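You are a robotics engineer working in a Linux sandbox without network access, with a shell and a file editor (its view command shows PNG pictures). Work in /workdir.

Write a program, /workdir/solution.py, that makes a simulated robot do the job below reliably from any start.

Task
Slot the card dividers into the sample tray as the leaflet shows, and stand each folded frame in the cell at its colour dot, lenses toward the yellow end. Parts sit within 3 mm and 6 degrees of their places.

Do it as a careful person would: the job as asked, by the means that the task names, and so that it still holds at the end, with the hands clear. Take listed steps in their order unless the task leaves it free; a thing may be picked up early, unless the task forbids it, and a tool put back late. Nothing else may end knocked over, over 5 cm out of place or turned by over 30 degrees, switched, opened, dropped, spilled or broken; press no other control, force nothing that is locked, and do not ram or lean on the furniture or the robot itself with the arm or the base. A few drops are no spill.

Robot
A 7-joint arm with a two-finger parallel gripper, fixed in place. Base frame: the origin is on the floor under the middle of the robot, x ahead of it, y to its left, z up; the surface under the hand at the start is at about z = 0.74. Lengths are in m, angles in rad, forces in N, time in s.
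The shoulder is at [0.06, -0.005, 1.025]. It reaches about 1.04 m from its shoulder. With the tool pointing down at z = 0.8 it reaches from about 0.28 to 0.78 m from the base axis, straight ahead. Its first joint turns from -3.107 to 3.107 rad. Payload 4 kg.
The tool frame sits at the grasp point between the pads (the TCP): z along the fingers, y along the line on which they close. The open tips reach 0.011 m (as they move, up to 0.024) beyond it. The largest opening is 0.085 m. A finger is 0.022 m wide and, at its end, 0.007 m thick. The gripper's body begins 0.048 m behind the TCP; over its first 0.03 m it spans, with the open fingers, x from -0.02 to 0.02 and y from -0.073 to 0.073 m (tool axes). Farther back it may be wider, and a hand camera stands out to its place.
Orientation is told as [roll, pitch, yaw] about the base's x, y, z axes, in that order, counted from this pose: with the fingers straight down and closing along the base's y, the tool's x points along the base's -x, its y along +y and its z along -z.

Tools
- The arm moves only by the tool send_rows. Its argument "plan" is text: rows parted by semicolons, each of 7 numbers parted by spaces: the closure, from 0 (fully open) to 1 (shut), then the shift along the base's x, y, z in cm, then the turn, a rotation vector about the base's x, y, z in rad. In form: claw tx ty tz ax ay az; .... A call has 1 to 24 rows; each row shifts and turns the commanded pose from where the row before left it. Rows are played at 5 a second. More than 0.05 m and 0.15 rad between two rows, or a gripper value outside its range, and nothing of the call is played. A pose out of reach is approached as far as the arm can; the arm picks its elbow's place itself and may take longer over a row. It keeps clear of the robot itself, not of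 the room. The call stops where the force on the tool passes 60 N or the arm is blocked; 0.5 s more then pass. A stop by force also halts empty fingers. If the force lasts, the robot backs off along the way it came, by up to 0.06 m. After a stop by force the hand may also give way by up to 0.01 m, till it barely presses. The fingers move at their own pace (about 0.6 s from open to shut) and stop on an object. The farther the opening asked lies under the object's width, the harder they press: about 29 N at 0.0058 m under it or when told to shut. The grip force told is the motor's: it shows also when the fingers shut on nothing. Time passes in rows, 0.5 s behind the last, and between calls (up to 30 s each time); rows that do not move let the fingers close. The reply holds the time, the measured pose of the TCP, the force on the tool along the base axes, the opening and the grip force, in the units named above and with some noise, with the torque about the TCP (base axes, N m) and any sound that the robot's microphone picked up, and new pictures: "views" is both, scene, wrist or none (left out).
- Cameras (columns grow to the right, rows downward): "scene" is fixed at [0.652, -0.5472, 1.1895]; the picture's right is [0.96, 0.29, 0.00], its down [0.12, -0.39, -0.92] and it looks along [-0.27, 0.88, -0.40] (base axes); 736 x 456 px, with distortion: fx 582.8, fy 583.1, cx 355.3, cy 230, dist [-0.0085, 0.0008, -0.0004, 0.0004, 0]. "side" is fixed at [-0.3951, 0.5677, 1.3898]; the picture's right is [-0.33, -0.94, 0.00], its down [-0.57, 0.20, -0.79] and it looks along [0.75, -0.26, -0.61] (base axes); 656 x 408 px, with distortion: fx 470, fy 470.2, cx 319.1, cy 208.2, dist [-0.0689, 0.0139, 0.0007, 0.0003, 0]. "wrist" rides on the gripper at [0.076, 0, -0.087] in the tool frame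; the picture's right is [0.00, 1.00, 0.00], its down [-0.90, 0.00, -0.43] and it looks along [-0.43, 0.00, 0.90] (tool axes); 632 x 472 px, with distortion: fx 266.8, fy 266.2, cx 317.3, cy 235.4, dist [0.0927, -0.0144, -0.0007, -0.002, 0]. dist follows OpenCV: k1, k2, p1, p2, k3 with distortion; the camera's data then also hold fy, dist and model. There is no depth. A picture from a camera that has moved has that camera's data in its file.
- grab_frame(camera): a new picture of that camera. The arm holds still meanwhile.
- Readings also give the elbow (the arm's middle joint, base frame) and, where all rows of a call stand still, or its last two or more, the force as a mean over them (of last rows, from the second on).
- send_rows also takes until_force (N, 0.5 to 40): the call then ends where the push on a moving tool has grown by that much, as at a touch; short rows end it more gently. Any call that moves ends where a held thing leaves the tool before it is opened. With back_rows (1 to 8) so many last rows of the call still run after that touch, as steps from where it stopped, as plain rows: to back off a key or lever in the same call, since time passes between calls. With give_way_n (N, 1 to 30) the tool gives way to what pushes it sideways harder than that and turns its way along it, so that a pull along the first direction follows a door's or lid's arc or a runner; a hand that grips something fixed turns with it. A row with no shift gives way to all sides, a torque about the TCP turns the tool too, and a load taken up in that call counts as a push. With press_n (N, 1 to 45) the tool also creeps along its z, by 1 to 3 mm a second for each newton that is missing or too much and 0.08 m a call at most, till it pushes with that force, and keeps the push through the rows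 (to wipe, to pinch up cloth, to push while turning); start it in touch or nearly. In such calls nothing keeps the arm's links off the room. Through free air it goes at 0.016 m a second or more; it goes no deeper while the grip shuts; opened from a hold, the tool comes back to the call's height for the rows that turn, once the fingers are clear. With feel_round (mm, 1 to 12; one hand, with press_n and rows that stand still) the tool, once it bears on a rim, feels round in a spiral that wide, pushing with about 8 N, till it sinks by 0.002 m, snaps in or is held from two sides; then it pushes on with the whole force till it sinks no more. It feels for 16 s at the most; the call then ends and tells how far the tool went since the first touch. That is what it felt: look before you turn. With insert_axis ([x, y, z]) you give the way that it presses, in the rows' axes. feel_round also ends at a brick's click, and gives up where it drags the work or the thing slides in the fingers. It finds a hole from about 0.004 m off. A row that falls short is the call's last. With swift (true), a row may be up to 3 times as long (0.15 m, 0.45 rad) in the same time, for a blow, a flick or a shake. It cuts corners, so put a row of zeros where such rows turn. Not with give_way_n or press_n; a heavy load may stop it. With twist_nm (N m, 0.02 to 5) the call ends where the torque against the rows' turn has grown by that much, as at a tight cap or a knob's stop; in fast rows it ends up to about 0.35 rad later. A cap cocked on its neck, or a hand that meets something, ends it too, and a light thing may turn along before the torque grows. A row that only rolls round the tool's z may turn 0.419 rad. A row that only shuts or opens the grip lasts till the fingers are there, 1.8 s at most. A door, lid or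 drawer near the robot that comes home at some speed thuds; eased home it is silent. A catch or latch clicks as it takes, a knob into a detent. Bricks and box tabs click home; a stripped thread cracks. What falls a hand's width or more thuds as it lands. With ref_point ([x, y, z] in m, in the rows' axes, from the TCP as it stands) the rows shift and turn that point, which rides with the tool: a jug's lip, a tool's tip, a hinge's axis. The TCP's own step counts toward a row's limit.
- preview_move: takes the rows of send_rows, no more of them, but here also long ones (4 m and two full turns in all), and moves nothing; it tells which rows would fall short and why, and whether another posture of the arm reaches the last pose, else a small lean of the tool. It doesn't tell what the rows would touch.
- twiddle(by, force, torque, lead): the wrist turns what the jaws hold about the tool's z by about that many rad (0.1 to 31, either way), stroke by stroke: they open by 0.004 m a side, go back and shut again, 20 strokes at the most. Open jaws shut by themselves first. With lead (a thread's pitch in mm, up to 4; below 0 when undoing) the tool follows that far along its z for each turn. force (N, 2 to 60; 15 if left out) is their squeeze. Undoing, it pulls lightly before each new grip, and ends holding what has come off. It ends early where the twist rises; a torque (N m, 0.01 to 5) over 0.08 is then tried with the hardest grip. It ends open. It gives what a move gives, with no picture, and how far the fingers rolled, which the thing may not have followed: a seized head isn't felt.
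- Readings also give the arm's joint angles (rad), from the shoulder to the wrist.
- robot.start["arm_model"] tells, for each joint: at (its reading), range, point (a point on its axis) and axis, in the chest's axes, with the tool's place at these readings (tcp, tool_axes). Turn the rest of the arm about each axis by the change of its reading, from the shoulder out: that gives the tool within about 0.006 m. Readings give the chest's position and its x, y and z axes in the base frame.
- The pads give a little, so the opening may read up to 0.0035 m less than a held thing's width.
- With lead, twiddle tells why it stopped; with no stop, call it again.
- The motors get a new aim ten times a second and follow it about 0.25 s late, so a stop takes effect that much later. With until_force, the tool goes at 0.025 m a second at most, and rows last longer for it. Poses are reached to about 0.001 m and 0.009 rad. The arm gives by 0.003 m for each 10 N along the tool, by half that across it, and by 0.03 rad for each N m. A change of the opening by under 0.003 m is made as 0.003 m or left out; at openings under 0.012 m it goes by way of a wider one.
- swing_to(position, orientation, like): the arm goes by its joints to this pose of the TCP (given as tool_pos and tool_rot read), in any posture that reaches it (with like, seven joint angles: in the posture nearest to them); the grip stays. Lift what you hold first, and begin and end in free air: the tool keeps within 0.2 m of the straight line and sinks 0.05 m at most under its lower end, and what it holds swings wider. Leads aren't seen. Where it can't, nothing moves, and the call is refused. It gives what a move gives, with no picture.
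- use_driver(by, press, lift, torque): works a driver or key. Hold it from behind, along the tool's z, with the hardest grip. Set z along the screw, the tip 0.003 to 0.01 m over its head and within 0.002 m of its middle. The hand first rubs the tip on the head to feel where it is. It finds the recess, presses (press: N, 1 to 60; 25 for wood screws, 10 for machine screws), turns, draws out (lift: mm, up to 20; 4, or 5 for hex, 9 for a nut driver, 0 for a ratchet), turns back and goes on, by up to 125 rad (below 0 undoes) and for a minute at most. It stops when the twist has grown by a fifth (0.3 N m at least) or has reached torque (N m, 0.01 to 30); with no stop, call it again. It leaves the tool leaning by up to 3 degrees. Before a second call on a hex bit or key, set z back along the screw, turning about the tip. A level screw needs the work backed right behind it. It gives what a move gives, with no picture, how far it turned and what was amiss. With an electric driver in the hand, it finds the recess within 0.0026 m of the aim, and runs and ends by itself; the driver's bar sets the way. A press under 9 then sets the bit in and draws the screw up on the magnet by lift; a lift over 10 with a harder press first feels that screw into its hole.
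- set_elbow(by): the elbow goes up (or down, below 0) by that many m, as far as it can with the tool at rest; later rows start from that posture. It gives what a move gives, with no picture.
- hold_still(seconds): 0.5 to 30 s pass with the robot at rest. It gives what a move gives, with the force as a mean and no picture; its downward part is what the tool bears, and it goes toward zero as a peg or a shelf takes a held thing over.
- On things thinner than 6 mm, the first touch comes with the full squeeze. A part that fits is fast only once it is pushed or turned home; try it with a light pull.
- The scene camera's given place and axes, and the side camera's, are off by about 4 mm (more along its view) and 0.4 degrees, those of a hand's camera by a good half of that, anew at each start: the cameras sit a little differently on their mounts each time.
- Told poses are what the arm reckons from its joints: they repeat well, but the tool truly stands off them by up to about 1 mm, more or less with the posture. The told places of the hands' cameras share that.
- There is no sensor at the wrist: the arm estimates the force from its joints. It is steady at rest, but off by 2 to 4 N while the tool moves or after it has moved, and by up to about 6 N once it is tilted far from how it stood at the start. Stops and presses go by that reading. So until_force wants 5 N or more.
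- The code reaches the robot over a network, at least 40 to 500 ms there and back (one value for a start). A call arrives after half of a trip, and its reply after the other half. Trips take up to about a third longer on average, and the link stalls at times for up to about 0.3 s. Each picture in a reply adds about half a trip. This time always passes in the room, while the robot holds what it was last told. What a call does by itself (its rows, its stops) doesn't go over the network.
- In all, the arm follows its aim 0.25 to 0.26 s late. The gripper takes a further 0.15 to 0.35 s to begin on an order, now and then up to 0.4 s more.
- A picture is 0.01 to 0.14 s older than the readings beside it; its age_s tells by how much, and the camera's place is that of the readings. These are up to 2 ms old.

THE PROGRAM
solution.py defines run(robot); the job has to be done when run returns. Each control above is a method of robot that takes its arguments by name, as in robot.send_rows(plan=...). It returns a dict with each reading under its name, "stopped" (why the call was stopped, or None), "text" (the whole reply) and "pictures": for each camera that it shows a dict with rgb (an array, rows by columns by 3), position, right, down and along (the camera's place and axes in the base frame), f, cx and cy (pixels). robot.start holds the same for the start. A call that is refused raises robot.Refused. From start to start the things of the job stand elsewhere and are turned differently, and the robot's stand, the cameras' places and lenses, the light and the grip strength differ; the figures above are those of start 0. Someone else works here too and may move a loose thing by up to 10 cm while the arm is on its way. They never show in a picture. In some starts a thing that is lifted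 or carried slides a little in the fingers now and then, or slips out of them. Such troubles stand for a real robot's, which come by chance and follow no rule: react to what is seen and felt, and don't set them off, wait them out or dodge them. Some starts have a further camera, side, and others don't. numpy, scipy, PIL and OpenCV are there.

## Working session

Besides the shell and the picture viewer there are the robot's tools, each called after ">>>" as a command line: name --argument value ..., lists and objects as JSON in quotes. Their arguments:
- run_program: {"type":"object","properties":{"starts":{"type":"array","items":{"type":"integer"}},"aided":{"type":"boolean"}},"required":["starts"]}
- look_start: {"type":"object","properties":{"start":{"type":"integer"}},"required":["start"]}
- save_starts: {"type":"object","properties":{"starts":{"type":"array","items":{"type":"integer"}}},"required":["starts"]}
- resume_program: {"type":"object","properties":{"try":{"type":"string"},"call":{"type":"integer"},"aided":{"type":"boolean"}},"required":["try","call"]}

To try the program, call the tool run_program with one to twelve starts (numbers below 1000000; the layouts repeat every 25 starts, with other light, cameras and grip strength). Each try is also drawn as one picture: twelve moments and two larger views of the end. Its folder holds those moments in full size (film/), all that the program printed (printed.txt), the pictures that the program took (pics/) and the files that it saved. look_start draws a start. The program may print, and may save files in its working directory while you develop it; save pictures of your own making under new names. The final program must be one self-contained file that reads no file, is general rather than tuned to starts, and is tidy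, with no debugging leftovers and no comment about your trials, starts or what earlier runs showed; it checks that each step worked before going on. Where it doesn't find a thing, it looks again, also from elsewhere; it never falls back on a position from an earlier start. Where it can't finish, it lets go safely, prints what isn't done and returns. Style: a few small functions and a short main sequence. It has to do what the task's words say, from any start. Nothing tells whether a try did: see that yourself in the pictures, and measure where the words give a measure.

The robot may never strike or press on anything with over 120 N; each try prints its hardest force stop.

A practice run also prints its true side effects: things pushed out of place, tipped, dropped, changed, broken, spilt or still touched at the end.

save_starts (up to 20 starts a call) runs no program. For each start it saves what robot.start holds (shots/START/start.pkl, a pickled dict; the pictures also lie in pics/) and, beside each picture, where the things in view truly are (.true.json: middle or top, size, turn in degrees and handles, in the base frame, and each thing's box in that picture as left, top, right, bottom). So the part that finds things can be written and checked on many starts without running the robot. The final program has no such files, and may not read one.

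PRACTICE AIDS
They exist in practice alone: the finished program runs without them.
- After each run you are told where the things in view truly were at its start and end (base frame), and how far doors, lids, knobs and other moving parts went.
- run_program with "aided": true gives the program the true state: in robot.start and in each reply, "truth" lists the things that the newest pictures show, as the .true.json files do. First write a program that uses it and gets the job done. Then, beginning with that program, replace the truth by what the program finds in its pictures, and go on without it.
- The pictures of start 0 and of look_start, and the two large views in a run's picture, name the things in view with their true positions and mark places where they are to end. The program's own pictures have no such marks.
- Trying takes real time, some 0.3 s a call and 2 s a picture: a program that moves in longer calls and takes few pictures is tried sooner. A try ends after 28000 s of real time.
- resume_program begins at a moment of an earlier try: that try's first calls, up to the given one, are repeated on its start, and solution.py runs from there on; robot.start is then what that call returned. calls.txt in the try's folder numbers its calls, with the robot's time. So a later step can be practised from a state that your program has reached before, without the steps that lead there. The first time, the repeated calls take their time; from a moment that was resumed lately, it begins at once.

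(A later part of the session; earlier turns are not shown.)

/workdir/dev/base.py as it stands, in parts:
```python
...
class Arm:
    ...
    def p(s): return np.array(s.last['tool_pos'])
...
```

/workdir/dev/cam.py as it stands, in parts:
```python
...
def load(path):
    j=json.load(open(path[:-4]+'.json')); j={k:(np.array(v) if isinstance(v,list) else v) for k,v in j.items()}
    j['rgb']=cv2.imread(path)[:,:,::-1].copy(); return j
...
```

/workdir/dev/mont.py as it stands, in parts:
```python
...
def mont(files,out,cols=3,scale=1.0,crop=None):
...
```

```bash
cd /workdir; cat src/c_fit.py src/d_spot.py; cat dev/lib.py dev/base.py dev/lay.py dev/mont.py
```

```text
# ---------------------------------------------------------------- pictures and model fitting

class View:
    """A picture with its camera; for the wrist camera also the hand's pose and opening."""

    def __init__(self, picture, mount=None, opening=None):
        self.lens = {k: picture[k] for k in ("f", "cx", "cy")}
        self.lens.update(fy=picture.get("fy", picture["f"]), dist=picture.get("dist", np.zeros(5)))
        self.focal, self.opening = picture["f"], opening
        self.rgb = cv2.GaussianBlur(picture["rgb"].astype(np.float32), (0, 0), 0.7)
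        self.camera = np.eye(4)
        axes = np.array([picture["right"], picture["down"], picture["along"]]).T
        self.camera[:3, :3], self.camera[:3, 3] = Rotation.from_matrix(axes).as_matrix(), picture["position"]
        if mount is not None:
            self.hand = self.camera @ inv(MOUNT)
            self.camera = self.hand @ mount

    @property
    def eye(self):
        return self.camera[:3, 3]

    def pixels(self, points):
        """Where points, given in the camera's frame, show in the picture."""
        depth = np.maximum(points[..., 2], MM)
        x, y = points[..., 0] / depth, points[..., 1] / depth
        k1, k2, p1, p2, k3 = self.lens["dist"]
        r = x * x + y * y
        gain = 1 + r * (k1 + r * (k2 + r * k3))
        u = self.focal * (x * gain + 2 * p1 * x * y + p2 * (r + 2 * x * x)) + self.lens["cx"]
        v = self.lens["fy"] * (y * gain + p1 * (r + 2 * y * y) + 2 * p2 * x * y) + self.lens["cy"]
        return np.where((r < 2.6)[..., None], np.stack([u, v], -1), -1000.0)

    def project(self, points):
        return self.pixels(apply(inv(self.camera), points))

    def shows(self, uv, margin=3):
        """Which pixels lie inside the picture and clear of the gripper."""
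        height, width = self.rgb.shape[:2]
        inside = ((uv > margin) & (uv < np.array([width, height]) - 1 - margin)).all(-1)
        if self.opening is None:
            return inside
        low, high, _ = pads(self.opening).boxes[0]
        corners = np.array([[low[0], 0, low[2]], [low[0], high[1], low[2]], [high[0], low[1], low[2]]])
        (middle, top), (outer, _), (inner, _) = self.project(apply(self.hand, corners))
        aside, down = abs(uv[..., 0] - middle), uv[..., 1] - top + margin
        between = (aside < inner - middle - margin) & (down < 125)
        return inside & (between | (down < 0.42 * np.maximum(0, aside - (outer - middle) - 10)))


def sample(image, uv):
    uv = uv.astype(np.float32)
    return cv2.remap(image, uv[..., 0], uv[..., 1], cv2.INTER_LINEAR, borderMode=cv2.BORDER_REPLICATE)


def cast(view, rays, scene):
    """How far each ray from the camera goes in a scene of (shape, pose), and the colour it meets."""
    depth, colour = np.full(len(rays), np.inf), np.tile(np.array(BENCH, float), (len(rays), 1))
    for shape, T in scene:
        origin, slope = apply(inv(T), view.eye), 1 / (rays @ T[:3, :3] + 1e-12)
        for low, high, paint in shape.boxes:
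            a, b = (low - origin) * slope, (high - origin) * slope
            near = np.minimum(a, b)
            entry = near.max(1)
            hit = (entry < np.maximum(a, b).min(1)) & (entry > 0) & (entry < depth)
            depth[hit] = entry[hit]
            colour[hit] = np.array(PAINT[paint])[(near[hit].argmax(1) != 2).astype(int)]
    return depth, colour


Edges = namedtuple("Edges", "points pixels normals expected")


def find_edges(view, shape, T, scene, reach, masked=True):
    """Looks for each of the shape's edge points within reach pixels, straight across its edge."""
    points, across, step = shape.outline(view, T, scene)
    world = apply(T, points)
    uv = view.project(world)
    keep = view.shows(uv, 5) if masked else np.ones(len(uv), bool)
    if not keep.any():
        return Edges(np.zeros((0, 3)), np.zeros((0, 2)), np.zeros((0, 2)), 0)
    points, across, step, world, uv = points[keep], across[keep], step[keep], world[keep], uv[keep]
    tangent = unit(view.project(world + 1e-4 * unit(np.cross(across, world - view.eye))) - uv)
    normal = tangent[:, ::-1] * [1, -1]
    normal *= np.sign(((view.project(world + 1e-4 * across) - uv) * normal).sum(1, keepdims=True))
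    offsets = np.arange(-reach - 1.25, reach + 1.3, 0.25)
    line = uv[:, None] + offsets[:, None] * normal[:, None]
    profile = sum(sample(view.rgb, line + k * tangent[:, None]) for k in (-1, 0, 1)) / 3
    profile = (profile * step[:, None]).sum(2) / (step ** 2).sum(1)[:, None]
    slope, offsets = profile[:, 6:] - profile[:, :-6], offsets[3:-3]
    peaks = (slope[:, 2:-2] >= slope[:, 1:-3]) & (slope[:, 2:-2] > slope[:, 3:-1]) & (slope[:, 2:-2] > 0.06)
    merit = peaks * np.minimum(slope[:, 2:-2], 0.4) / (1 + (offsets[2:-2] / reach) ** 2)
    rows, best = np.arange(len(uv)), merit.argmax(1) + 2
    before, at, after = (slope[rows, best + k] for k in (-2, 0, 2))
    offset = offsets[best] + np.clip(0.25 * (before - after) / np.minimum(before - 2 * at + after, -1e-6), -0.5, 0.5)
    found = peaks.any(1)
    return Edges(points[found], (uv + offset[:, None] * normal)[found], normal[found], len(uv))


def misfit(view, in_camera, edges):
    return ((view.pixels(apply(in_camera, edges.points)) - edges.pixels) * edges.normals).sum(1)


def settle(residuals, x, spread, scale):
    """Robust least squares on the residuals (px), with x held near zero within its spread."""
    for _ in range(3):
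        r = residuals(x)
        J = np.stack([(residuals(x + 1e-6 * e) - r) / 1e-6 for e in np.eye(len(x))], 1)
        weighted = J.T / (1 + (r / scale) ** 2)
        x = x - np.linalg.solve(weighted @ J + np.diag(spread ** -2.0), weighted @ r + x / spread ** 2)
    return x


Fit = namedtuple("Fit", "pose share count")
ON_BENCH = np.array([20 * MM, 20 * MM, 0.5 * MM, 0.002, 0.002, 0.2])


def fit(view, shape, T, scene=(), spread=ON_BENCH, reaches=(8, 5, 3, 2)):
    """Refines a pose; tells the share and the number of expected edge points that are truly there."""
    x, in_camera = np.zeros(6), inv(view.camera) @ T
    for reach in reaches:
        edges = find_edges(view, shape, T @ step_pose(x), scene, reach)
        x = settle(lambda d: misfit(view, in_camera @ step_pose(d), edges), x, spread, reach / 4)
    count = int((abs(misfit(view, in_camera @ step_pose(x), edges)) < 1).sum())
    return Fit(T @ step_pose(x), count / max(edges.expected, 1), count)


# ---------------------------------------------------------------- spotting things from afar

def balanced(view):
    """The picture with light and colour cast evened out, going by the bench's green."""
    r, g, b = view.rgb.transpose(2, 0, 1)
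    bench = (g > 1.3 * r) & (g > 1.05 * b) & (g > 60)
    if bench.mean() < 0.02:
        return view.rgb
    return view.rgb * np.float32(BENCH / np.percentile(view.rgb[bench], 60, axis=0))


def hue_space(rgb):
    """Lightness and two colour ratios, in which the paints lie about evenly apart."""
    r, g, b = np.moveaxis(np.log(np.asarray(rgb, np.float32) + 12), -1, 0)
    return np.stack([0.2 * (r + g + b), r - g, 0.8 * (b - g)], -1)


class Plan:
    """A square grid on the bench, around the place that a view looks at."""

    def __init__(self, view, cell):
        self.view, self.cell = view, cell
        height, forward = view.eye[2] - TABLE, view.camera[:3, 2]
        half = int(min(0.2 + 0.7 * height, 0.45) / cell)
        self.corner = view.eye[:2] + 0.6 * height * forward[:2] / -forward[2] - half * cell
        self.xy = self.corner + cell * np.stack(np.meshgrid(*[np.arange(2 * half + 1)] * 2), -1)

    def layer(self, image, z):
        """The image as it lies on the grid at a height over the bench; zero where it shows nothing."""
        uv = self.view.project(np.insert(self.xy, 2, TABLE + z, -1))
        return sample(image, uv).reshape(*uv.shape[:2], -1) * self.view.shows(uv)[..., None]

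    def peaks(self, layers, stencil, turns, count, apart):
        """The poses at which the turned stencil answers best, as (score, pose)."""
        half = len(stencil) // 2
        padded = cv2.copyMakeBorder(np.float32(layers), half, half, half, half, cv2.BORDER_CONSTANT)
        best, yaw = np.full(layers.shape[:2], -np.inf, np.float32), np.zeros(layers.shape[:2])
        for turn in turns:
            matrix = cv2.getRotationMatrix2D((half, half), -np.degrees(turn), 1)
            score = cv2.matchTemplate(padded, cv2.warpAffine(stencil, matrix, stencil.shape[:2]), cv2.TM_CCORR)
            yaw[score > best] = turn
            best = np.maximum(best, score)
        found = []
        for _ in range(count):
            at = np.unravel_index(best.argmax(), best.shape)
            found.append((best[at], pose(*self.xy[at], TABLE, yaw[at])))
            best[norm(self.xy - self.xy[at], axis=2) < apart] = -np.inf
        return found


def stencil_grid(radius, cell):
    half = int(radius / cell) + 1
    return cell * np.stack(np.meshgrid(*[np.arange(-half, half + 1)] * 2), -1)


def within(xy, low, high):
    return ((xy >= np.multiply(low, MM)) & (xy <= np.multiply(high, MM))).all(-1)


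def spot_tray(view):
    """The likeliest place of the tray: a pale floor with one yellow end, on green."""
    plan, colours = Plan(view, 4 * MM), hue_space(balanced(view))
    light, red, blue = colours.transpose(2, 0, 1)
    maps = np.dstack([(light > 3.05) & (abs(red) < 0.25) & (blue > -0.3), (light > 2.85) & (red > 0) & (blue < -0.33),
                      red < -0.35, light < 2.75])
    xy = stencil_grid(0.21, plan.cell)
    outer = within(xy, (-160, -103), (152, 89))
    parts = [within(xy, (-135, -75), (135, 75)), within(xy, (-160, -103), (-148, 89)),
             within(xy, (-176, -119), (168, 105)) & ~within(xy, (-164, -107), (156, 93)),
             outer & (xy[..., 0] > -0.14) & ~within(xy, (-160, -103), (144, 81))]
    stencil = np.dstack([weight * part / part.sum() for weight, part in zip((0.3, 0.35, 0.2, 0.15), parts)])
    return plan.peaks(plan.layer(np.float32(maps), 17 * MM), np.float32(stencil), np.radians(range(0, 360, 4)), 1, 0)


def spot_holder(view, holder, slots):
    """The likeliest place of a holder: a grey plate of its size on green, maybe with cards in its slots."""
    plan, colours = Plan(view, 3 * MM), hue_space(balanced(view))
    light, red, blue = colours.transpose(2, 0, 1)
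    card = (red > 0.15) & (blue < -0.25)
    grey = (abs(red) < 0.25) & (blue > -0.25) & (light > 2.5) & (light < 3.15)
    layers = np.dstack([plan.layer(np.float32(np.dstack([grey | card, red < -0.35])), 13 * MM),
                        plan.layer(np.float32(card), 26 * MM)])
    size = holder.boxes[0][1][:2] / MM
    xy = stencil_grid(norm(size + 18) * MM, plan.cell)
    plate, ring = within(xy, -size, size), within(xy, -size - 18, size + 18) & ~within(xy, -size - 4, size + 4)
    cards = plate & (abs(xy[..., 1:] - slots).min(-1) < 4 * MM)
    parts = [0.5 * plate / plate.sum(), 0.4 * ring / ring.sum(), 0.25 * (cards / cards.sum() - plate / plate.sum())]
    return plan.peaks(layers, np.float32(np.dstack(parts)), np.radians(range(0, 180, 3)), 1, 0)


def thin_things(view):
    """How much each pixel stands out from the bench or the tray's floor around it."""
    rgb = balanced(view)
    size = 2 * int(0.017 * view.focal / (view.eye[2] - TABLE)) + 9
    around = cv2.medianBlur(np.uint8(np.clip(rgb, 0, 255)), size)
    light, red, _ = hue_space(around).transpose(2, 0, 1)
    ground = (red < -0.3) | (light > 3.05)
    return np.float32(np.clip(norm(rgb - around, axis=2) / 40 - 0.15, 0, 1) * ground)


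def spot_frames(view, count=12):
    """Places where thin lines stand as a frame's do, either way round."""
    plan, thin = Plan(view, 2 * MM), thin_things(view)
    xy, points = stencil_grid(0.08, plan.cell), FRAMES["black"].points
    heights, parts = (3 * MM, 32 * MM, 40 * MM), []
    for z in heights:
        line = points[abs(points[:, 2] - z) < 2.5 * MM, :2]
        gap = norm(xy[..., None, :] - line, axis=-1).min(-1)
        on, off = np.exp(-(gap / (2 * MM)) ** 2), np.exp(-(gap / (10 * MM)) ** 2)
        parts.append((on / on.sum() - 0.8 * off / off.sum()) / 1.5)
    layers = np.dstack([plan.layer(thin, z) for z in heights])
    return plan.peaks(layers, np.float32(np.dstack(parts)), np.radians(range(0, 360, 4)), count, 0.025)


def colour_of(view, T):
    """The mean colour along a frame's tubes."""
    uv = view.project(apply(T, FRAMES["black"].points))
    uv = uv[view.shows(uv)]
    return np.median(sample(balanced(view), uv[None])[0], axis=0) if len(uv) else np.array(BENCH)

import glob,json,pickle,sys,os
for _f in sorted(glob.glob('/workdir/src/[a-y]_*.py')): exec(compile(open(_f).read(),_f,'exec'))
from mont import mont
import cam as C
np.set_printoptions(suppress=True,linewidth=200,precision=2)
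def draw(view,items,scale=2,reach=2,crop=None):
    im=cv2.resize(view.rgb.astype(np.uint8)[:,:,::-1],None,fx=scale,fy=scale,interpolation=cv2.INTER_CUBIC)
    for it in items:
        shape,T=it[:2]; scene=it[2] if len(it)>2 else ()
        P,_,_=shape.outline(view,T,scene); uv=view.project(apply(T,P))
        for q,ok in zip(uv,view.shows(uv,5)):
            cv2.circle(im,tuple(np.int32((q+.5)*scale*16-8)),12,(0,255,255) if ok else (255,0,255),-1,cv2.LINE_AA,4)
    return im
def show(T): return np.r_[T[:3,3]*1000,np.degrees(Rotation.from_matrix(T[:3,:3]).as_euler('xyz'))]
import numpy as np, cv2, pickle, time
from scipy.spatial.transform import Rotation as Rot
DOWN=np.diag([-1.,1.,-1.])
def Rz(a): return Rot.from_rotvec([0,0,a]).as_matrix()
def toolR(yaw,lean=0.,roll=0.): return Rz(yaw)@Rot.from_rotvec([0,lean,0]).as_matrix()@Rot.from_rotvec([roll,0,0]).as_matrix()@DOWN
class Arm:
    def __init__(s,robot):
        s.r=robot; s.last=robot.start; s.grip=0.; s.log=[]
    @property
    def p(s): return np.array(s.last['tool_pos'])
    @property
    def R(s): return Rot.from_euler('xyz',s.last['tool_rot']).as_matrix()@DOWN
    def rows(s,rows,**k):
        plan='; '.join(' '.join('%.5f'%v for v in r) for r in rows)
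        s.last=s.r.send_rows(plan=plan,**k)
        s.log.append((plan,k,s.last))
        return s.last
    def go(s,p,R=None,step=0.04,**k):
        R=s.R if R is None else R
        d=np.array(p)-s.p; w=Rot.from_matrix(R@s.R.T).as_rotvec()
        n=int(max(1,np.ceil(np.linalg.norm(d)/step),np.ceil(np.linalg.norm(w)/0.14)))
        row=[s.grip,*(100*d/n),*(w/n)]
        while n>24: s.rows([row]*24); n-=24
        s.rows([row]*n,**k)
        print('go',np.round(p,4),'err mm',np.round(1000*(s.p-p),1),'rot',np.round(Rot.from_matrix(s.R@R.T).as_rotvec(),4),'q',s.last['joint angles'],'F',s.last['contact_force'],s.last['stopped'],'t',s.last['time_s'])
        return s.last
    def set(s,c,**k):
        s.grip=c; s.rows([[c,0,0,0,0,0,0]],**k); print('grip',c,s.last['grip_width'],s.last['grasp_force'],s.last['contact_force'],s.last['time_s'])
    def shot(s,cam='wrist'):
        r=s.r.grab_frame(camera=cam); s.log.append(('grab',cam,r)); return r
import json,pickle,numpy as np
def things(s):
    T={}
    for c in ['scene','side','wrist']:
        for t in json.load(open(f'/workdir/shots/{s}/pics/000_{c}.true.json'))['things']:
            T[(t['name'],tuple(t['centre']))]=t
    return list(T.values())
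if __name__=='__main__':
  for s in range(25):
    T=things(s)
    def f(t):
        d=np.array(t['centre'][:2])-[.06,0]; rad=np.degrees(np.arctan2(d[1],d[0]))
        return '%.2f/%4d'%(np.linalg.norm(d),(t['yaw']-rad+180)%360-180)
    fr=[t for t in T if t['name']=='sample frame']
    md=min(np.linalg.norm(np.subtract(a['centre'],b['centre'])) for a in fr for b in fr if a is not b)
    print(s,'tray',[f(t) for t in T if t['name']=='sample tray'][0],'L',[f(t) for t in T if t['name']=='long card divider'][0],'S',max(f(t) for t in T if t['name']=='short card divider'),'F',' '.join(f(t) for t in fr),'%.3f'%md)
import sys,cv2,numpy as np
def mont(files,out,cols=3,scale=1.0,crop=None):
    ims=[]
    for f in files:
        im=cv2.imread(f) if isinstance(f,str) else f
        if crop: im=im[crop[1]:crop[3],crop[0]:crop[2]]
        im=cv2.resize(im,None,fx=scale,fy=scale,interpolation=cv2.INTER_CUBIC)
        if isinstance(f,str): cv2.putText(im,f.split('/')[-1][:-4],(5,20),0,.6,(0,255,255),2)
        ims.append(im)
    h=max(i.shape[0] for i in ims); w=max(i.shape[1] for i in ims)
    ims=[cv2.copyMakeBorder(i,0,h-i.shape[0],0,w-i.shape[1],0) for i in ims]
    while len(ims)%cols: ims.append(np.zeros_like(ims[0]))
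    cv2.imwrite(out,np.vstack([np.hstack(ims[i:i+cols]) for i in range(0,len(ims),cols)]))
if __name__=='__main__':
    d=sys.argv[1]; cols=int(sys.argv[2]); sc=float(sys.argv[3])
    import glob
    mont([glob.glob(f'{d}/pics/{int(n):03d}_*.png')[-1] for n in sys.argv[4].split(',')],'/workdir/v/m.jpg',cols,sc,[int(v) for v in sys.argv[5].split(',')] if len(sys.argv)>5 else None)
```

View /workdir/start0/pics/000_scene.png

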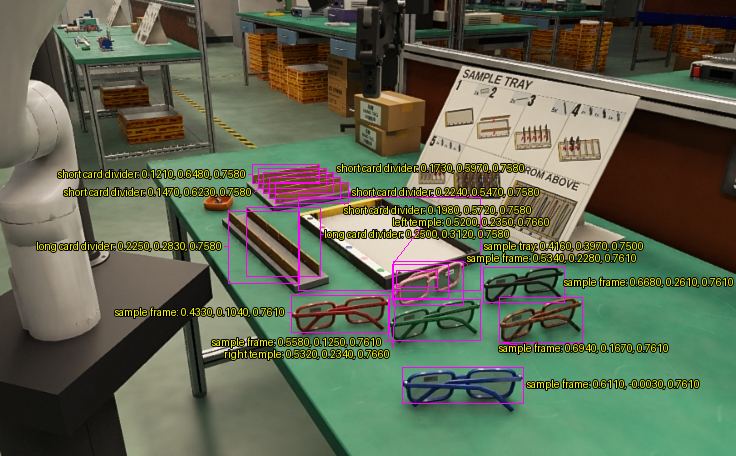

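View /workdir/start0/pics/000_wrist.png

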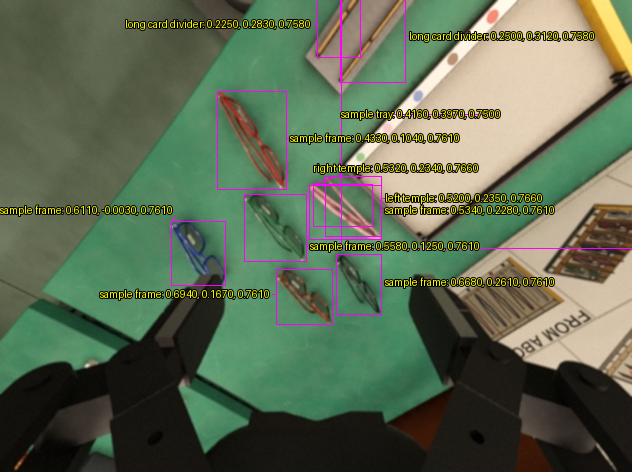

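```bash
cd /workdir; ls runs runs/004_start0 runs/004_start0/pics | head -120; cat dev/ex2.py; cat dev/cam.py; head -c 1500 runs/004_start0/calls.txt
```

```text
runs:
003_start0
004_start0

runs/004_start0:
calls.txt
film
film.png
log.pkl
pics
printed.txt
solution.py

runs/004_start0/pics:
000_scene.json
000_scene.png
000_side.json
000_side.png
000_wrist.json
000_wrist.png
063_wrist.json
063_wrist.png
065_wrist.json
065_wrist.png
067_wrist.json
067_wrist.png
069_wrist.json
069_wrist.png
071_wrist.json
071_wrist.png
076_wrist.json
076_wrist.png
079_wrist.json
079_wrist.png
082_wrist.json
082_wrist.png
084_wrist.json
084_wrist.png
086_wrist.json
086_wrist.png
089_wrist.json
089_wrist.png
091_wrist.json
091_wrist.png
093_wrist.json
093_wrist.png
096_wrist.json
096_wrist.png
098_wrist.json
098_wrist.png
100_wrist.json
100_wrist.png
102_wrist.json
102_wrist.png
105_wrist.json
105_wrist.png
107_wrist.json
107_wrist.png
109_wrist.json
109_wrist.png
112_wrist.json
112_wrist.png
def run(robot):
    A=Arm(robot)
    c=np.array([.416,.397,0]); a=np.radians(-42); T=Rz(a)
    def P(x,y,z): return c+T@np.array([x,y,0])+[0,0,z]
    y0=a+np.pi/2
    def view(p,R,both=False):
        A.go(p,R); r=A.shot()
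        return r
    def err(p,R,tag):
        print(tag,'err',np.round(1000*(A.p-p),1),np.round(1000*Rot.from_matrix(A.R@R.T).as_rotvec(),0),'F',A.last['contact_force'],A.last['time_s'])
    R=toolR(a); p=P(0,0,.85)
    A.go(p,R)
    for i in range(3): A.rows([[0]*7]); err(p,R,'still')
    for i in range(4):
        A.rows([[0,*(100*(p-A.p)),*Rot.from_matrix(R@A.R.T).as_rotvec()]]); err(p,R,'corr')
    for i in range(8):
        A.rows([[0,.05,0,0,0,0,0]]); p=p+[.0005,0,0]; err(p,R,'dx')
    for i in range(6):
        A.rows([[0,-.05,0,0,0,0,0]]); p=p+[-.0005,0,0]; err(p,R,'-dx')
    for i in range(6):
        A.rows([[0,0,0,0,0,0,.002]]); R=Rz(.002)@R; err(p,R,'dyaw')
    for i in range(6):
        A.rows([[0,0,0,0,0,0,-.002]]); R=Rz(-.002)@R; err(p,R,'-dyaw')
    for i in range(8):
        A.rows([[0,0,0,-.5,0,0,0]]); p=p+[0,0,-.005]; err(p,R,'dz')
    for i in range(8):
        s=(-1)**i
        A.rows([[0,s*2,s*1,1,0,0,s*.1]]*3); p=p+3*np.array([s*.02,s*.01,.01]); R=Rz(.3*s)@R; err(p,R,'big')
    print(robot.preview_move(plan='0 40 0 0 0 0 0')['text'])
    # leaflet top view
    A.go(P(0,0,.95),toolR(y0-.3))
    La=np.radians(-40); Lc=np.array([.622,.598,0])
    def Lp(x,y,z): return Lc+Rz(La)@np.array([x,y,0])+[0,0,z]
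    for x,y,z,l in [(.13,-.11,.88,-.3),(.13,-.095,.85,-.3),(.10,-.095,.85,-.3),(.16,-.095,.85,-.3),(0,-.095,.85,-.3)]:
        view(Lp(x,y,z),toolR(La+np.pi/2-.1,l))
    A.go(P(0,0,.95),toolR(y0-.3))
    # frame from many sides
    f=np.array([.611,-.003,0]); fa=np.radians(22)
    A.go(f+[0,0,.9],toolR(fa-.3))
    for k in range(8):
        ya=fa-.3-k*np.pi/4*.97
        view(f+Rz(ya)@[.0,0,.815],toolR(ya))
        view(f+Rz(ya)@[-.03,0,.83],toolR(ya,-.45 if np.cos(ya)>-.5 else 0))
    pickle.dump(A.log,open('log.pkl','wb'))
import numpy as np, cv2, json, glob
from scipy.spatial.transform import Rotation as Rot
def Rz(a): return Rot.from_rotvec([0,0,a]).as_matrix()
def load(path):
    j=json.load(open(path[:-4]+'.json')); j={k:(np.array(v) if isinstance(v,list) else v) for k,v in j.items()}
    j['rgb']=cv2.imread(path)[:,:,::-1].copy(); return j
def pic(run,n,cam='wrist'): return load(f'{run}/pics/{n:03d}_{cam}.png')
def pose(p,m=None):
    R=np.array([p['right'],p['down'],p['along']]).T; u,_,v=np.linalg.svd(R); R=u@v; t=np.array(p['position'])
    if m is not None: t=t+R@m[:3]; R=R@Rot.from_rotvec(m[3:6]).as_matrix()
    return R,t
def proj(p,P,m=None):
    R,t=pose(p,m); Q=(P-t)@R; x=Q[...,0]/Q[...,2]; y=Q[...,1]/Q[...,2]; k1,k2,p1,p2,k3=p['dist']
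    r2=x*x+y*y; g=1+k1*r2+k2*r2*r2
    xd=x*g+2*p1*x*y+p2*(r2+2*x*x); yd=y*g+p1*(r2+2*y*y)+2*p2*x*y
    uv=np.stack([p['f']*xd+p['cx'],p['fy']*yd+p['cy']],-1)
    uv[(Q[...,2]<0.01)|(r2>3)]=-1e3
    return uv
def rect(p,o,ex,ey,xr,yr,res,m=None):
    X,Y=np.meshgrid(np.arange(xr[0],xr[1],res),np.arange(yr[1],yr[0],-res))
    uv=proj(p,o+X[...,None]*ex+Y[...,None]*ey,m).astype(np.float32)
    return cv2.remap(p['rgb'],uv[...,0],uv[...,1],cv2.INTER_CUBIC)[:,:,::-1].copy()
def grid(im,xr,yr,res,step=0.01):
    for x in np.arange(np.ceil(xr[0]/step)*step,xr[1],step):
        u=int(round((x-xr[0])/res)); cv2.line(im,(u,0),(u,8),(255,0,255),1); cv2.putText(im,'%d'%round(x*1000),(u-10,20),0,.35,(255,0,255),1)
        for y in np.arange(np.ceil(yr[0]/step)*step,yr[1],step):
            v=int(round((yr[1]-y)/res)); cv2.circle(im,(u,v),1,(255,0,255),-1)
    for y in np.arange(np.ceil(yr[0]/step)*step,yr[1],step):
        v=int(round((yr[1]-y)/res)); cv2.putText(im,'%d'%round(y*1000),(0,v+3),0,.35,(255,0,255),1)
    return im
1 2.4 s send_rows
2 3.1 s send_rows
3 4.0 s send_rows
4 4.8 s send_rows
5 5.5 s send_rows
6 6.4 s send_rows
7 7.2 s send_rows
8 8.0 s send_rows
9 8.8 s send_rows
10 9.6 s send_rows
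11 10.4 s send_rows
12 11.2 s send_rows
13 12.0 s send_rows
14 12.8 s send_rows
15 13.6 s send_rows
16 14.4 s send_rows
17 15.2 s send_rows
18 16.0 s send_rows
19 16.8 s send_rows
20 17.6 s send_rows
21 18.4 s send_rows
22 19.4 s send_rows
23 20.2 s send_rows
24 21.0 s send_rows
25 21.8 s send_rows
26 22.6 s send_rows
27 23.4 s send_rows
28 24.2 s send_rows
29 25.1 s send_rows
30 25.9 s send_rows
31 26.7 s send_rows
32 27.5 s send_rows
33 28.3 s send_rows
34 29.1 s send_rows
35 29.9 s send_rows
36 30.7 s send_rows
37 31.5 s send_rows
38 32.3 s send_rows
39 33.1 s send_rows
40 33.9 s send_rows
41 34.9 s send_rows
42 35.7 s send_rows
43 36.9 s send_rows
44 38.2 s send_rows
45 39.4 s send_rows
46 40.7 s send_rows
47 41.9 s send_rows
48 43.1 s send_rows
49 44.3 s send_rows
50 45.5 s send_rows
51 45.6 s preview_move
52 48.2 s send_rows
53 50.2 s send_rows
54 50.3 s grab_frame
55 51.3 s send_rows
56 51.5 s grab_frame
57 52.3 s send_rows
58 52.4 s grab_frame
59 53.5 s send_rows
60 53.6 s grab_frame
61 55.1 s send_rows
62 55.2 s grab_frame
63 57.2 s send_rows
64 61.0 s send_rows
65 62.2 s send_rows
66 62.3 s grab_frame
67 64.6 s send_rows
68 64.7 s grab_frame
69 67.5 s send_rows
70 67.6 s grab_frame
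71 69.1 s send_rows
72 69.2 s grab_frame
73 71.3 s send_rows
74 71.4 s grab_frame
75 73.6 s send_rows
76 73.
```

```bash
cd /workdir; python3 - <<'E'
import pickle,json
s=pickle.load(open('shots/0/start.pkl','rb'))
for k,v in s.items():
    if k=='pictures': print({c:{a:(b if a!='rgb' else b.shape) for a,b in p.items()} for c,p in v.items()})
    else: print(k,repr(v)[:1500])
print(open('shots/0/pics/000_scene.true.json').read()[:3000])
E
```

```text
stopped None
text 'time_s: 0.0\ntool_pos: [0.4639, 0.1856, 1.0623]\ntool_rot: [0.0, -0.002, 0.002]\ncontact_force: [0.0, 0.0, 0.0]\ntorque: [0.0, 0.0, 0.0]\ngrip_width: 0.0851\ngrasp_force: 0.0\njoint angles: [0.042, 0.382, -0.579, 1.396, 0.209, 1.422, 2.524]\nelbow: [0.2141, 0.0, 1.417]\nchest position: [-0.0, 0.0001, 1.025]\nchest axes: [[1.0, 0.0004, 0.0], [-0.0004, 1.0, 0.0], [0.0, 0.0, 1.0]]'
time_s 0.0
tool_pos [0.4639, 0.1856, 1.0623]
tool_rot [0.0, -0.002, 0.002]
contact_force [0.0, 0.0, 0.0]
torque [0.0, 0.0, 0.0]
grip_width 0.0851
grasp_force 0.0
joint angles [0.042, 0.382, -0.579, 1.396, 0.209, 1.422, 2.524]
elbow [0.2141, 0.0, 1.417]
chest position [-0.0, 0.0001, 1.025]
chest axes [[1.0, 0.0004, 0.0], [-0.0004, 1.0, 0.0], [0.0, 0.0, 1.0]]
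{'scene': {'position': array([ 0.652 , -0.5472,  1.1895]), 'right': array([0.9566, 0.2913, 0.    ]), 'down': array([ 0.1175, -0.3859, -0.915 ]), 'along': array([-0.2666,  0.8753, -0.4034]), 'f': 582.8, 'cx': 355.3, 'cy': 230.0, 'fy': 583.1, 'dist': array([-0.0085,  0.0008, -0.0004,  0.0004,  0.    ]), 'model': 'radial', 'age_s': 0.099, 'rgb': (456, 736, 3)}, 'wrist': {'position': array([0.3881, 0.1854, 1.1487]), 'right': array([-1.8e-03,  1.0e+00,  1.0e-04]), 'down': array([0.9018, 0.0016, 0.4322]), 'along': array([ 4.322e-01,  8.000e-04, -9.018e-01]), 'f': 266.8, 'cx': 317.3, 'cy': 235.4, 'fy': 266.2, 'dist': array([ 0.0927, -0.0144, -0.0007, -0.002 ,  0.    ]), 'model': 'radial', 'age_s': 0.015, 'rgb': (472, 632, 3)}, 'side': {'position': array([-0.3951,  0.5677,  1.3898]), 'right': array([-0.3339, -0.9426,  0.    ]), 'down': array([-0.5749,  0.2037, -0.7924]), 'along': array([ 0.747 , -0.2646, -0.6099]), 'f': 470.0, 'cx': 319.1, 'cy': 208.2, 'fy': 470.2, 'dist': array([-0.0689,  0.0139,  0.0007,  0.0003,  0.    ]), 'model': 'radial', 'age_s': 0.122, 'rgb': (408, 656, 3)}}
arm_model {'at': [0.04189, 0.38188, -0.57893, 1.39696, 0.20874, 1.42297, 2.52427], 'range': [[-3.05433, 3.05433], [-2.19911, 2.19911], [-3.05433, 3.05433], [0.03491, 2.53073], [-3.05433, 3.05433], [-2.04204, 2.04204], [-3.05433, 3.05433]], 'point': [[0.06, 0.0, -0.1284], [0.0602, -0.0054, 0.0], [0.1388, -0.0085, 0.1952], [0.2137, 0.0, 0.3918], [0.3783, 0.1247, 0.3625], [0.4636, 0.1855, 0.3469], [0.4637, 0.1856, 0.1795]], 'axis': [[0.0, 0.0, 1.0], [-0.0418, 0.9991, 0.0], [-0.3723, -0.0156, -0.928], [-0.5423, 0.8151, 0.2039], [-0.8062, -0.5731, 0.1467], [-0.5795, 0.815, -0.001], [-0.0012, 0.0004, 1.0]], 'slides': [False, False, False, False, False, False, False], 'tcp': [0.4638, 0.1855, 0.0374], 'tool_axes':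 [[-1.0, -0.0009, -0.0012], [-0.0009, 1.0, -0.0004], [0.0012, -0.0004, -1.0]]}
{"time_s": 0.0, "things": [{"name": "sample tray", "centre": [0.416, 0.397, 0.75], "size": [0.312, 0.192, 0.02], "yaw": -42.0, "tilt": 0, "foot_top_z": [0.74, 0.76], "box": [298, 197, 480, 290]}, {"name": "long card divider", "centre": [0.225, 0.283, 0.758], "size": [0.294, 0.002, 0.028], "yaw": -41.0, "tilt": 0, "foot_top_z": [0.744, 0.772], "box": [228, 211, 299, 283]}, {"name": "long card divider", "centre": [0.25, 0.312, 0.758], "size": [0.294, 0.002, 0.028], "yaw": -41.0, "tilt": 0, "foot_top_z": [0.744, 0.772], "box": [246, 207, 320, 276]}, {"name": "short card divider", "centre": [0.121, 0.648, 0.758], "size": [0.168, 0.002, 0.028], "yaw": 45.0, "tilt": 0, "foot_top_z": [0.744, 0.772], "box": [252, 164, 319, 183]}, {"name": "short card divider", "centre": [0.147, 0.623, 0.758], "size": [0.168, 0.002, 0.028], "yaw": 45.0, "tilt": 0, "foot_top_z": [0.744, 0.772], "box": [258, 168, 326, 188]}, {"name": "short card divider", "centre": [0.173, 0.597, 0.758], "size": [0.168, 0.002, 0.028], "yaw": 45.0, "tilt": 0, "foot_top_z": [0.744, 0.772], "box": [263, 172, 333, 193]}, {"name": "short card divider", "centre": [0.198, 0.572, 0.758], "size": [0.168, 0.002, 0.028], "yaw": 45.0, "tilt": 0, "foot_top_z": [0.744, 0.772], "box": [269, 177, 340, 198]}, {"name": "short card divider", "centre": [0.224, 0.547, 0.758], "size": [0.168, 0.002, 0.028], "yaw": 45.0, "tilt": 0, "foot_top_z": [0.744, 0.772], "box": [275, 182, 348, 203]}, {"name": "sample frame", "centre": [0.668, 0.261, 0.761], "size": [0.137, 0.013, 0.043], "yaw": -145.0, "tilt": 0, "foot_top_z": [0.74, 0.783], "box": [483, 267, 564, 302]}, {"name": "sample frame", "centre": [0.433, 0.104, 0.761], "size": [0.137, 0.013, 0.043], "yaw": -148.0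, "tilt": 0, "foot_top_z": [0.74, 0.783], "box": [291, 295, 389, 332]}, {"name": "sample frame", "centre": [0.694, 0.167, 0.761], "size": [0.137, 0.013, 0.043], "yaw": -138.0, "tilt": 0, "foot_top_z": [0.74, 0.783], "box": [499, 297, 582, 342]}, {"name": "sample frame", "centre": [0.611, -0.003, 0.761], "size": [0.137, 0.013, 0.043], "yaw": -158.0, "tilt": 0, "foot_top_z": [0.74, 0.783], "box": [402, 367, 523, 403]}, {"name": "sample frame", "centre": [0.534, 0.228, 0.761], "size": [0.137, 0.013, 0.043], "yaw": 52.0, "tilt": 0, "foot_top_z": [0.74, 0.783], "box": [393, 261, 463, 305]}, {"name": "sample frame", "centre": [0.558, 0.125, 0.761], "size": [0.137, 0.013, 0.043], "yaw": -142.0, "tilt": 0, "foot_top_z": [0.74, 0.783], "box": [388, 299, 480, 340]}, {"name": "left temple", "centre": [0.52, 0.235, 0.766], "handles": [[0.52, 0.235, 0.772]], "moves": "turns", "axis": [0.0, 0.0, -1.0], "pivot": [0.57, 0.284, 0.772], "now": 8.0, "shut_open": [8.0, 90.0], "box": [392, 264, 448, 298]}, {"name": "right temple", "centre": [0.532, 0.234, 0.766], "handles": [[0.532, 0.235, 0.772]], "moves": "turns", "axis": [0.0, 0.0, 1.0], "pivot": [0.489, 0.179, 0.772], "now": 0.0, "shut_open": [0.0, 90.0], "box": [396, 270, 437, 287]}]}
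```

```bash
cd /workdir; ls runs/003_start0/pics | grep png | tr '\n' ' '; python3 dev/mont.py runs/004_start0 3 0.8 63,67,69,76,82,91,96,102,112; ls shots/3/pics; python3 -c "
import sys; sys.path.insert(0,'dev')
from mont import mont
mont([f'shots/{s}/pics/000_scene.png' for s in (1,2,3,5,7,10,13,17,21)],'v/m2.jpg',3,0.8)"
```

```text
000_scene.png 000_side.png 000_wrist.png 002_wrist.png 003_scene.png 004_side.png 006_wrist.png 008_wrist.png 010_wrist.png 011_scene.png 012_side.png 014_wrist.png 016_wrist.png 018_wrist.png 021_wrist.png 023_wrist.png 027_wrist.png 029_wrist.png 031_wrist.png 033_wrist.png 037_wrist.png 039_wrist.png 042_wrist.png 044_wrist.png 047_wrist.png 049_wrist.png 052_wrist.png 054_wrist.png 056_wrist.png 058_wrist.png 060_wrist.png 063_wrist.png 065_wrist.png 067_wrist.png 071_wrist.png 073_wrist.png 076_wrist.png 078_wrist.png 080_wrist.png 083_wrist.png 085_wrist.png 087_wrist.png 090_wrist.png 091_scene.png 092_side.png 094_wrist.png 096_wrist.png 099_wrist.png 101_wrist.png 103_wrist.png 112_wrist.png 120_wrist.png 125_wrist.png 000_scene.json
000_scene.png
000_scene.true.json
000_side.json
000_side.png
000_side.true.json
000_wrist.json
000_wrist.png
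000_wrist.true.json
```

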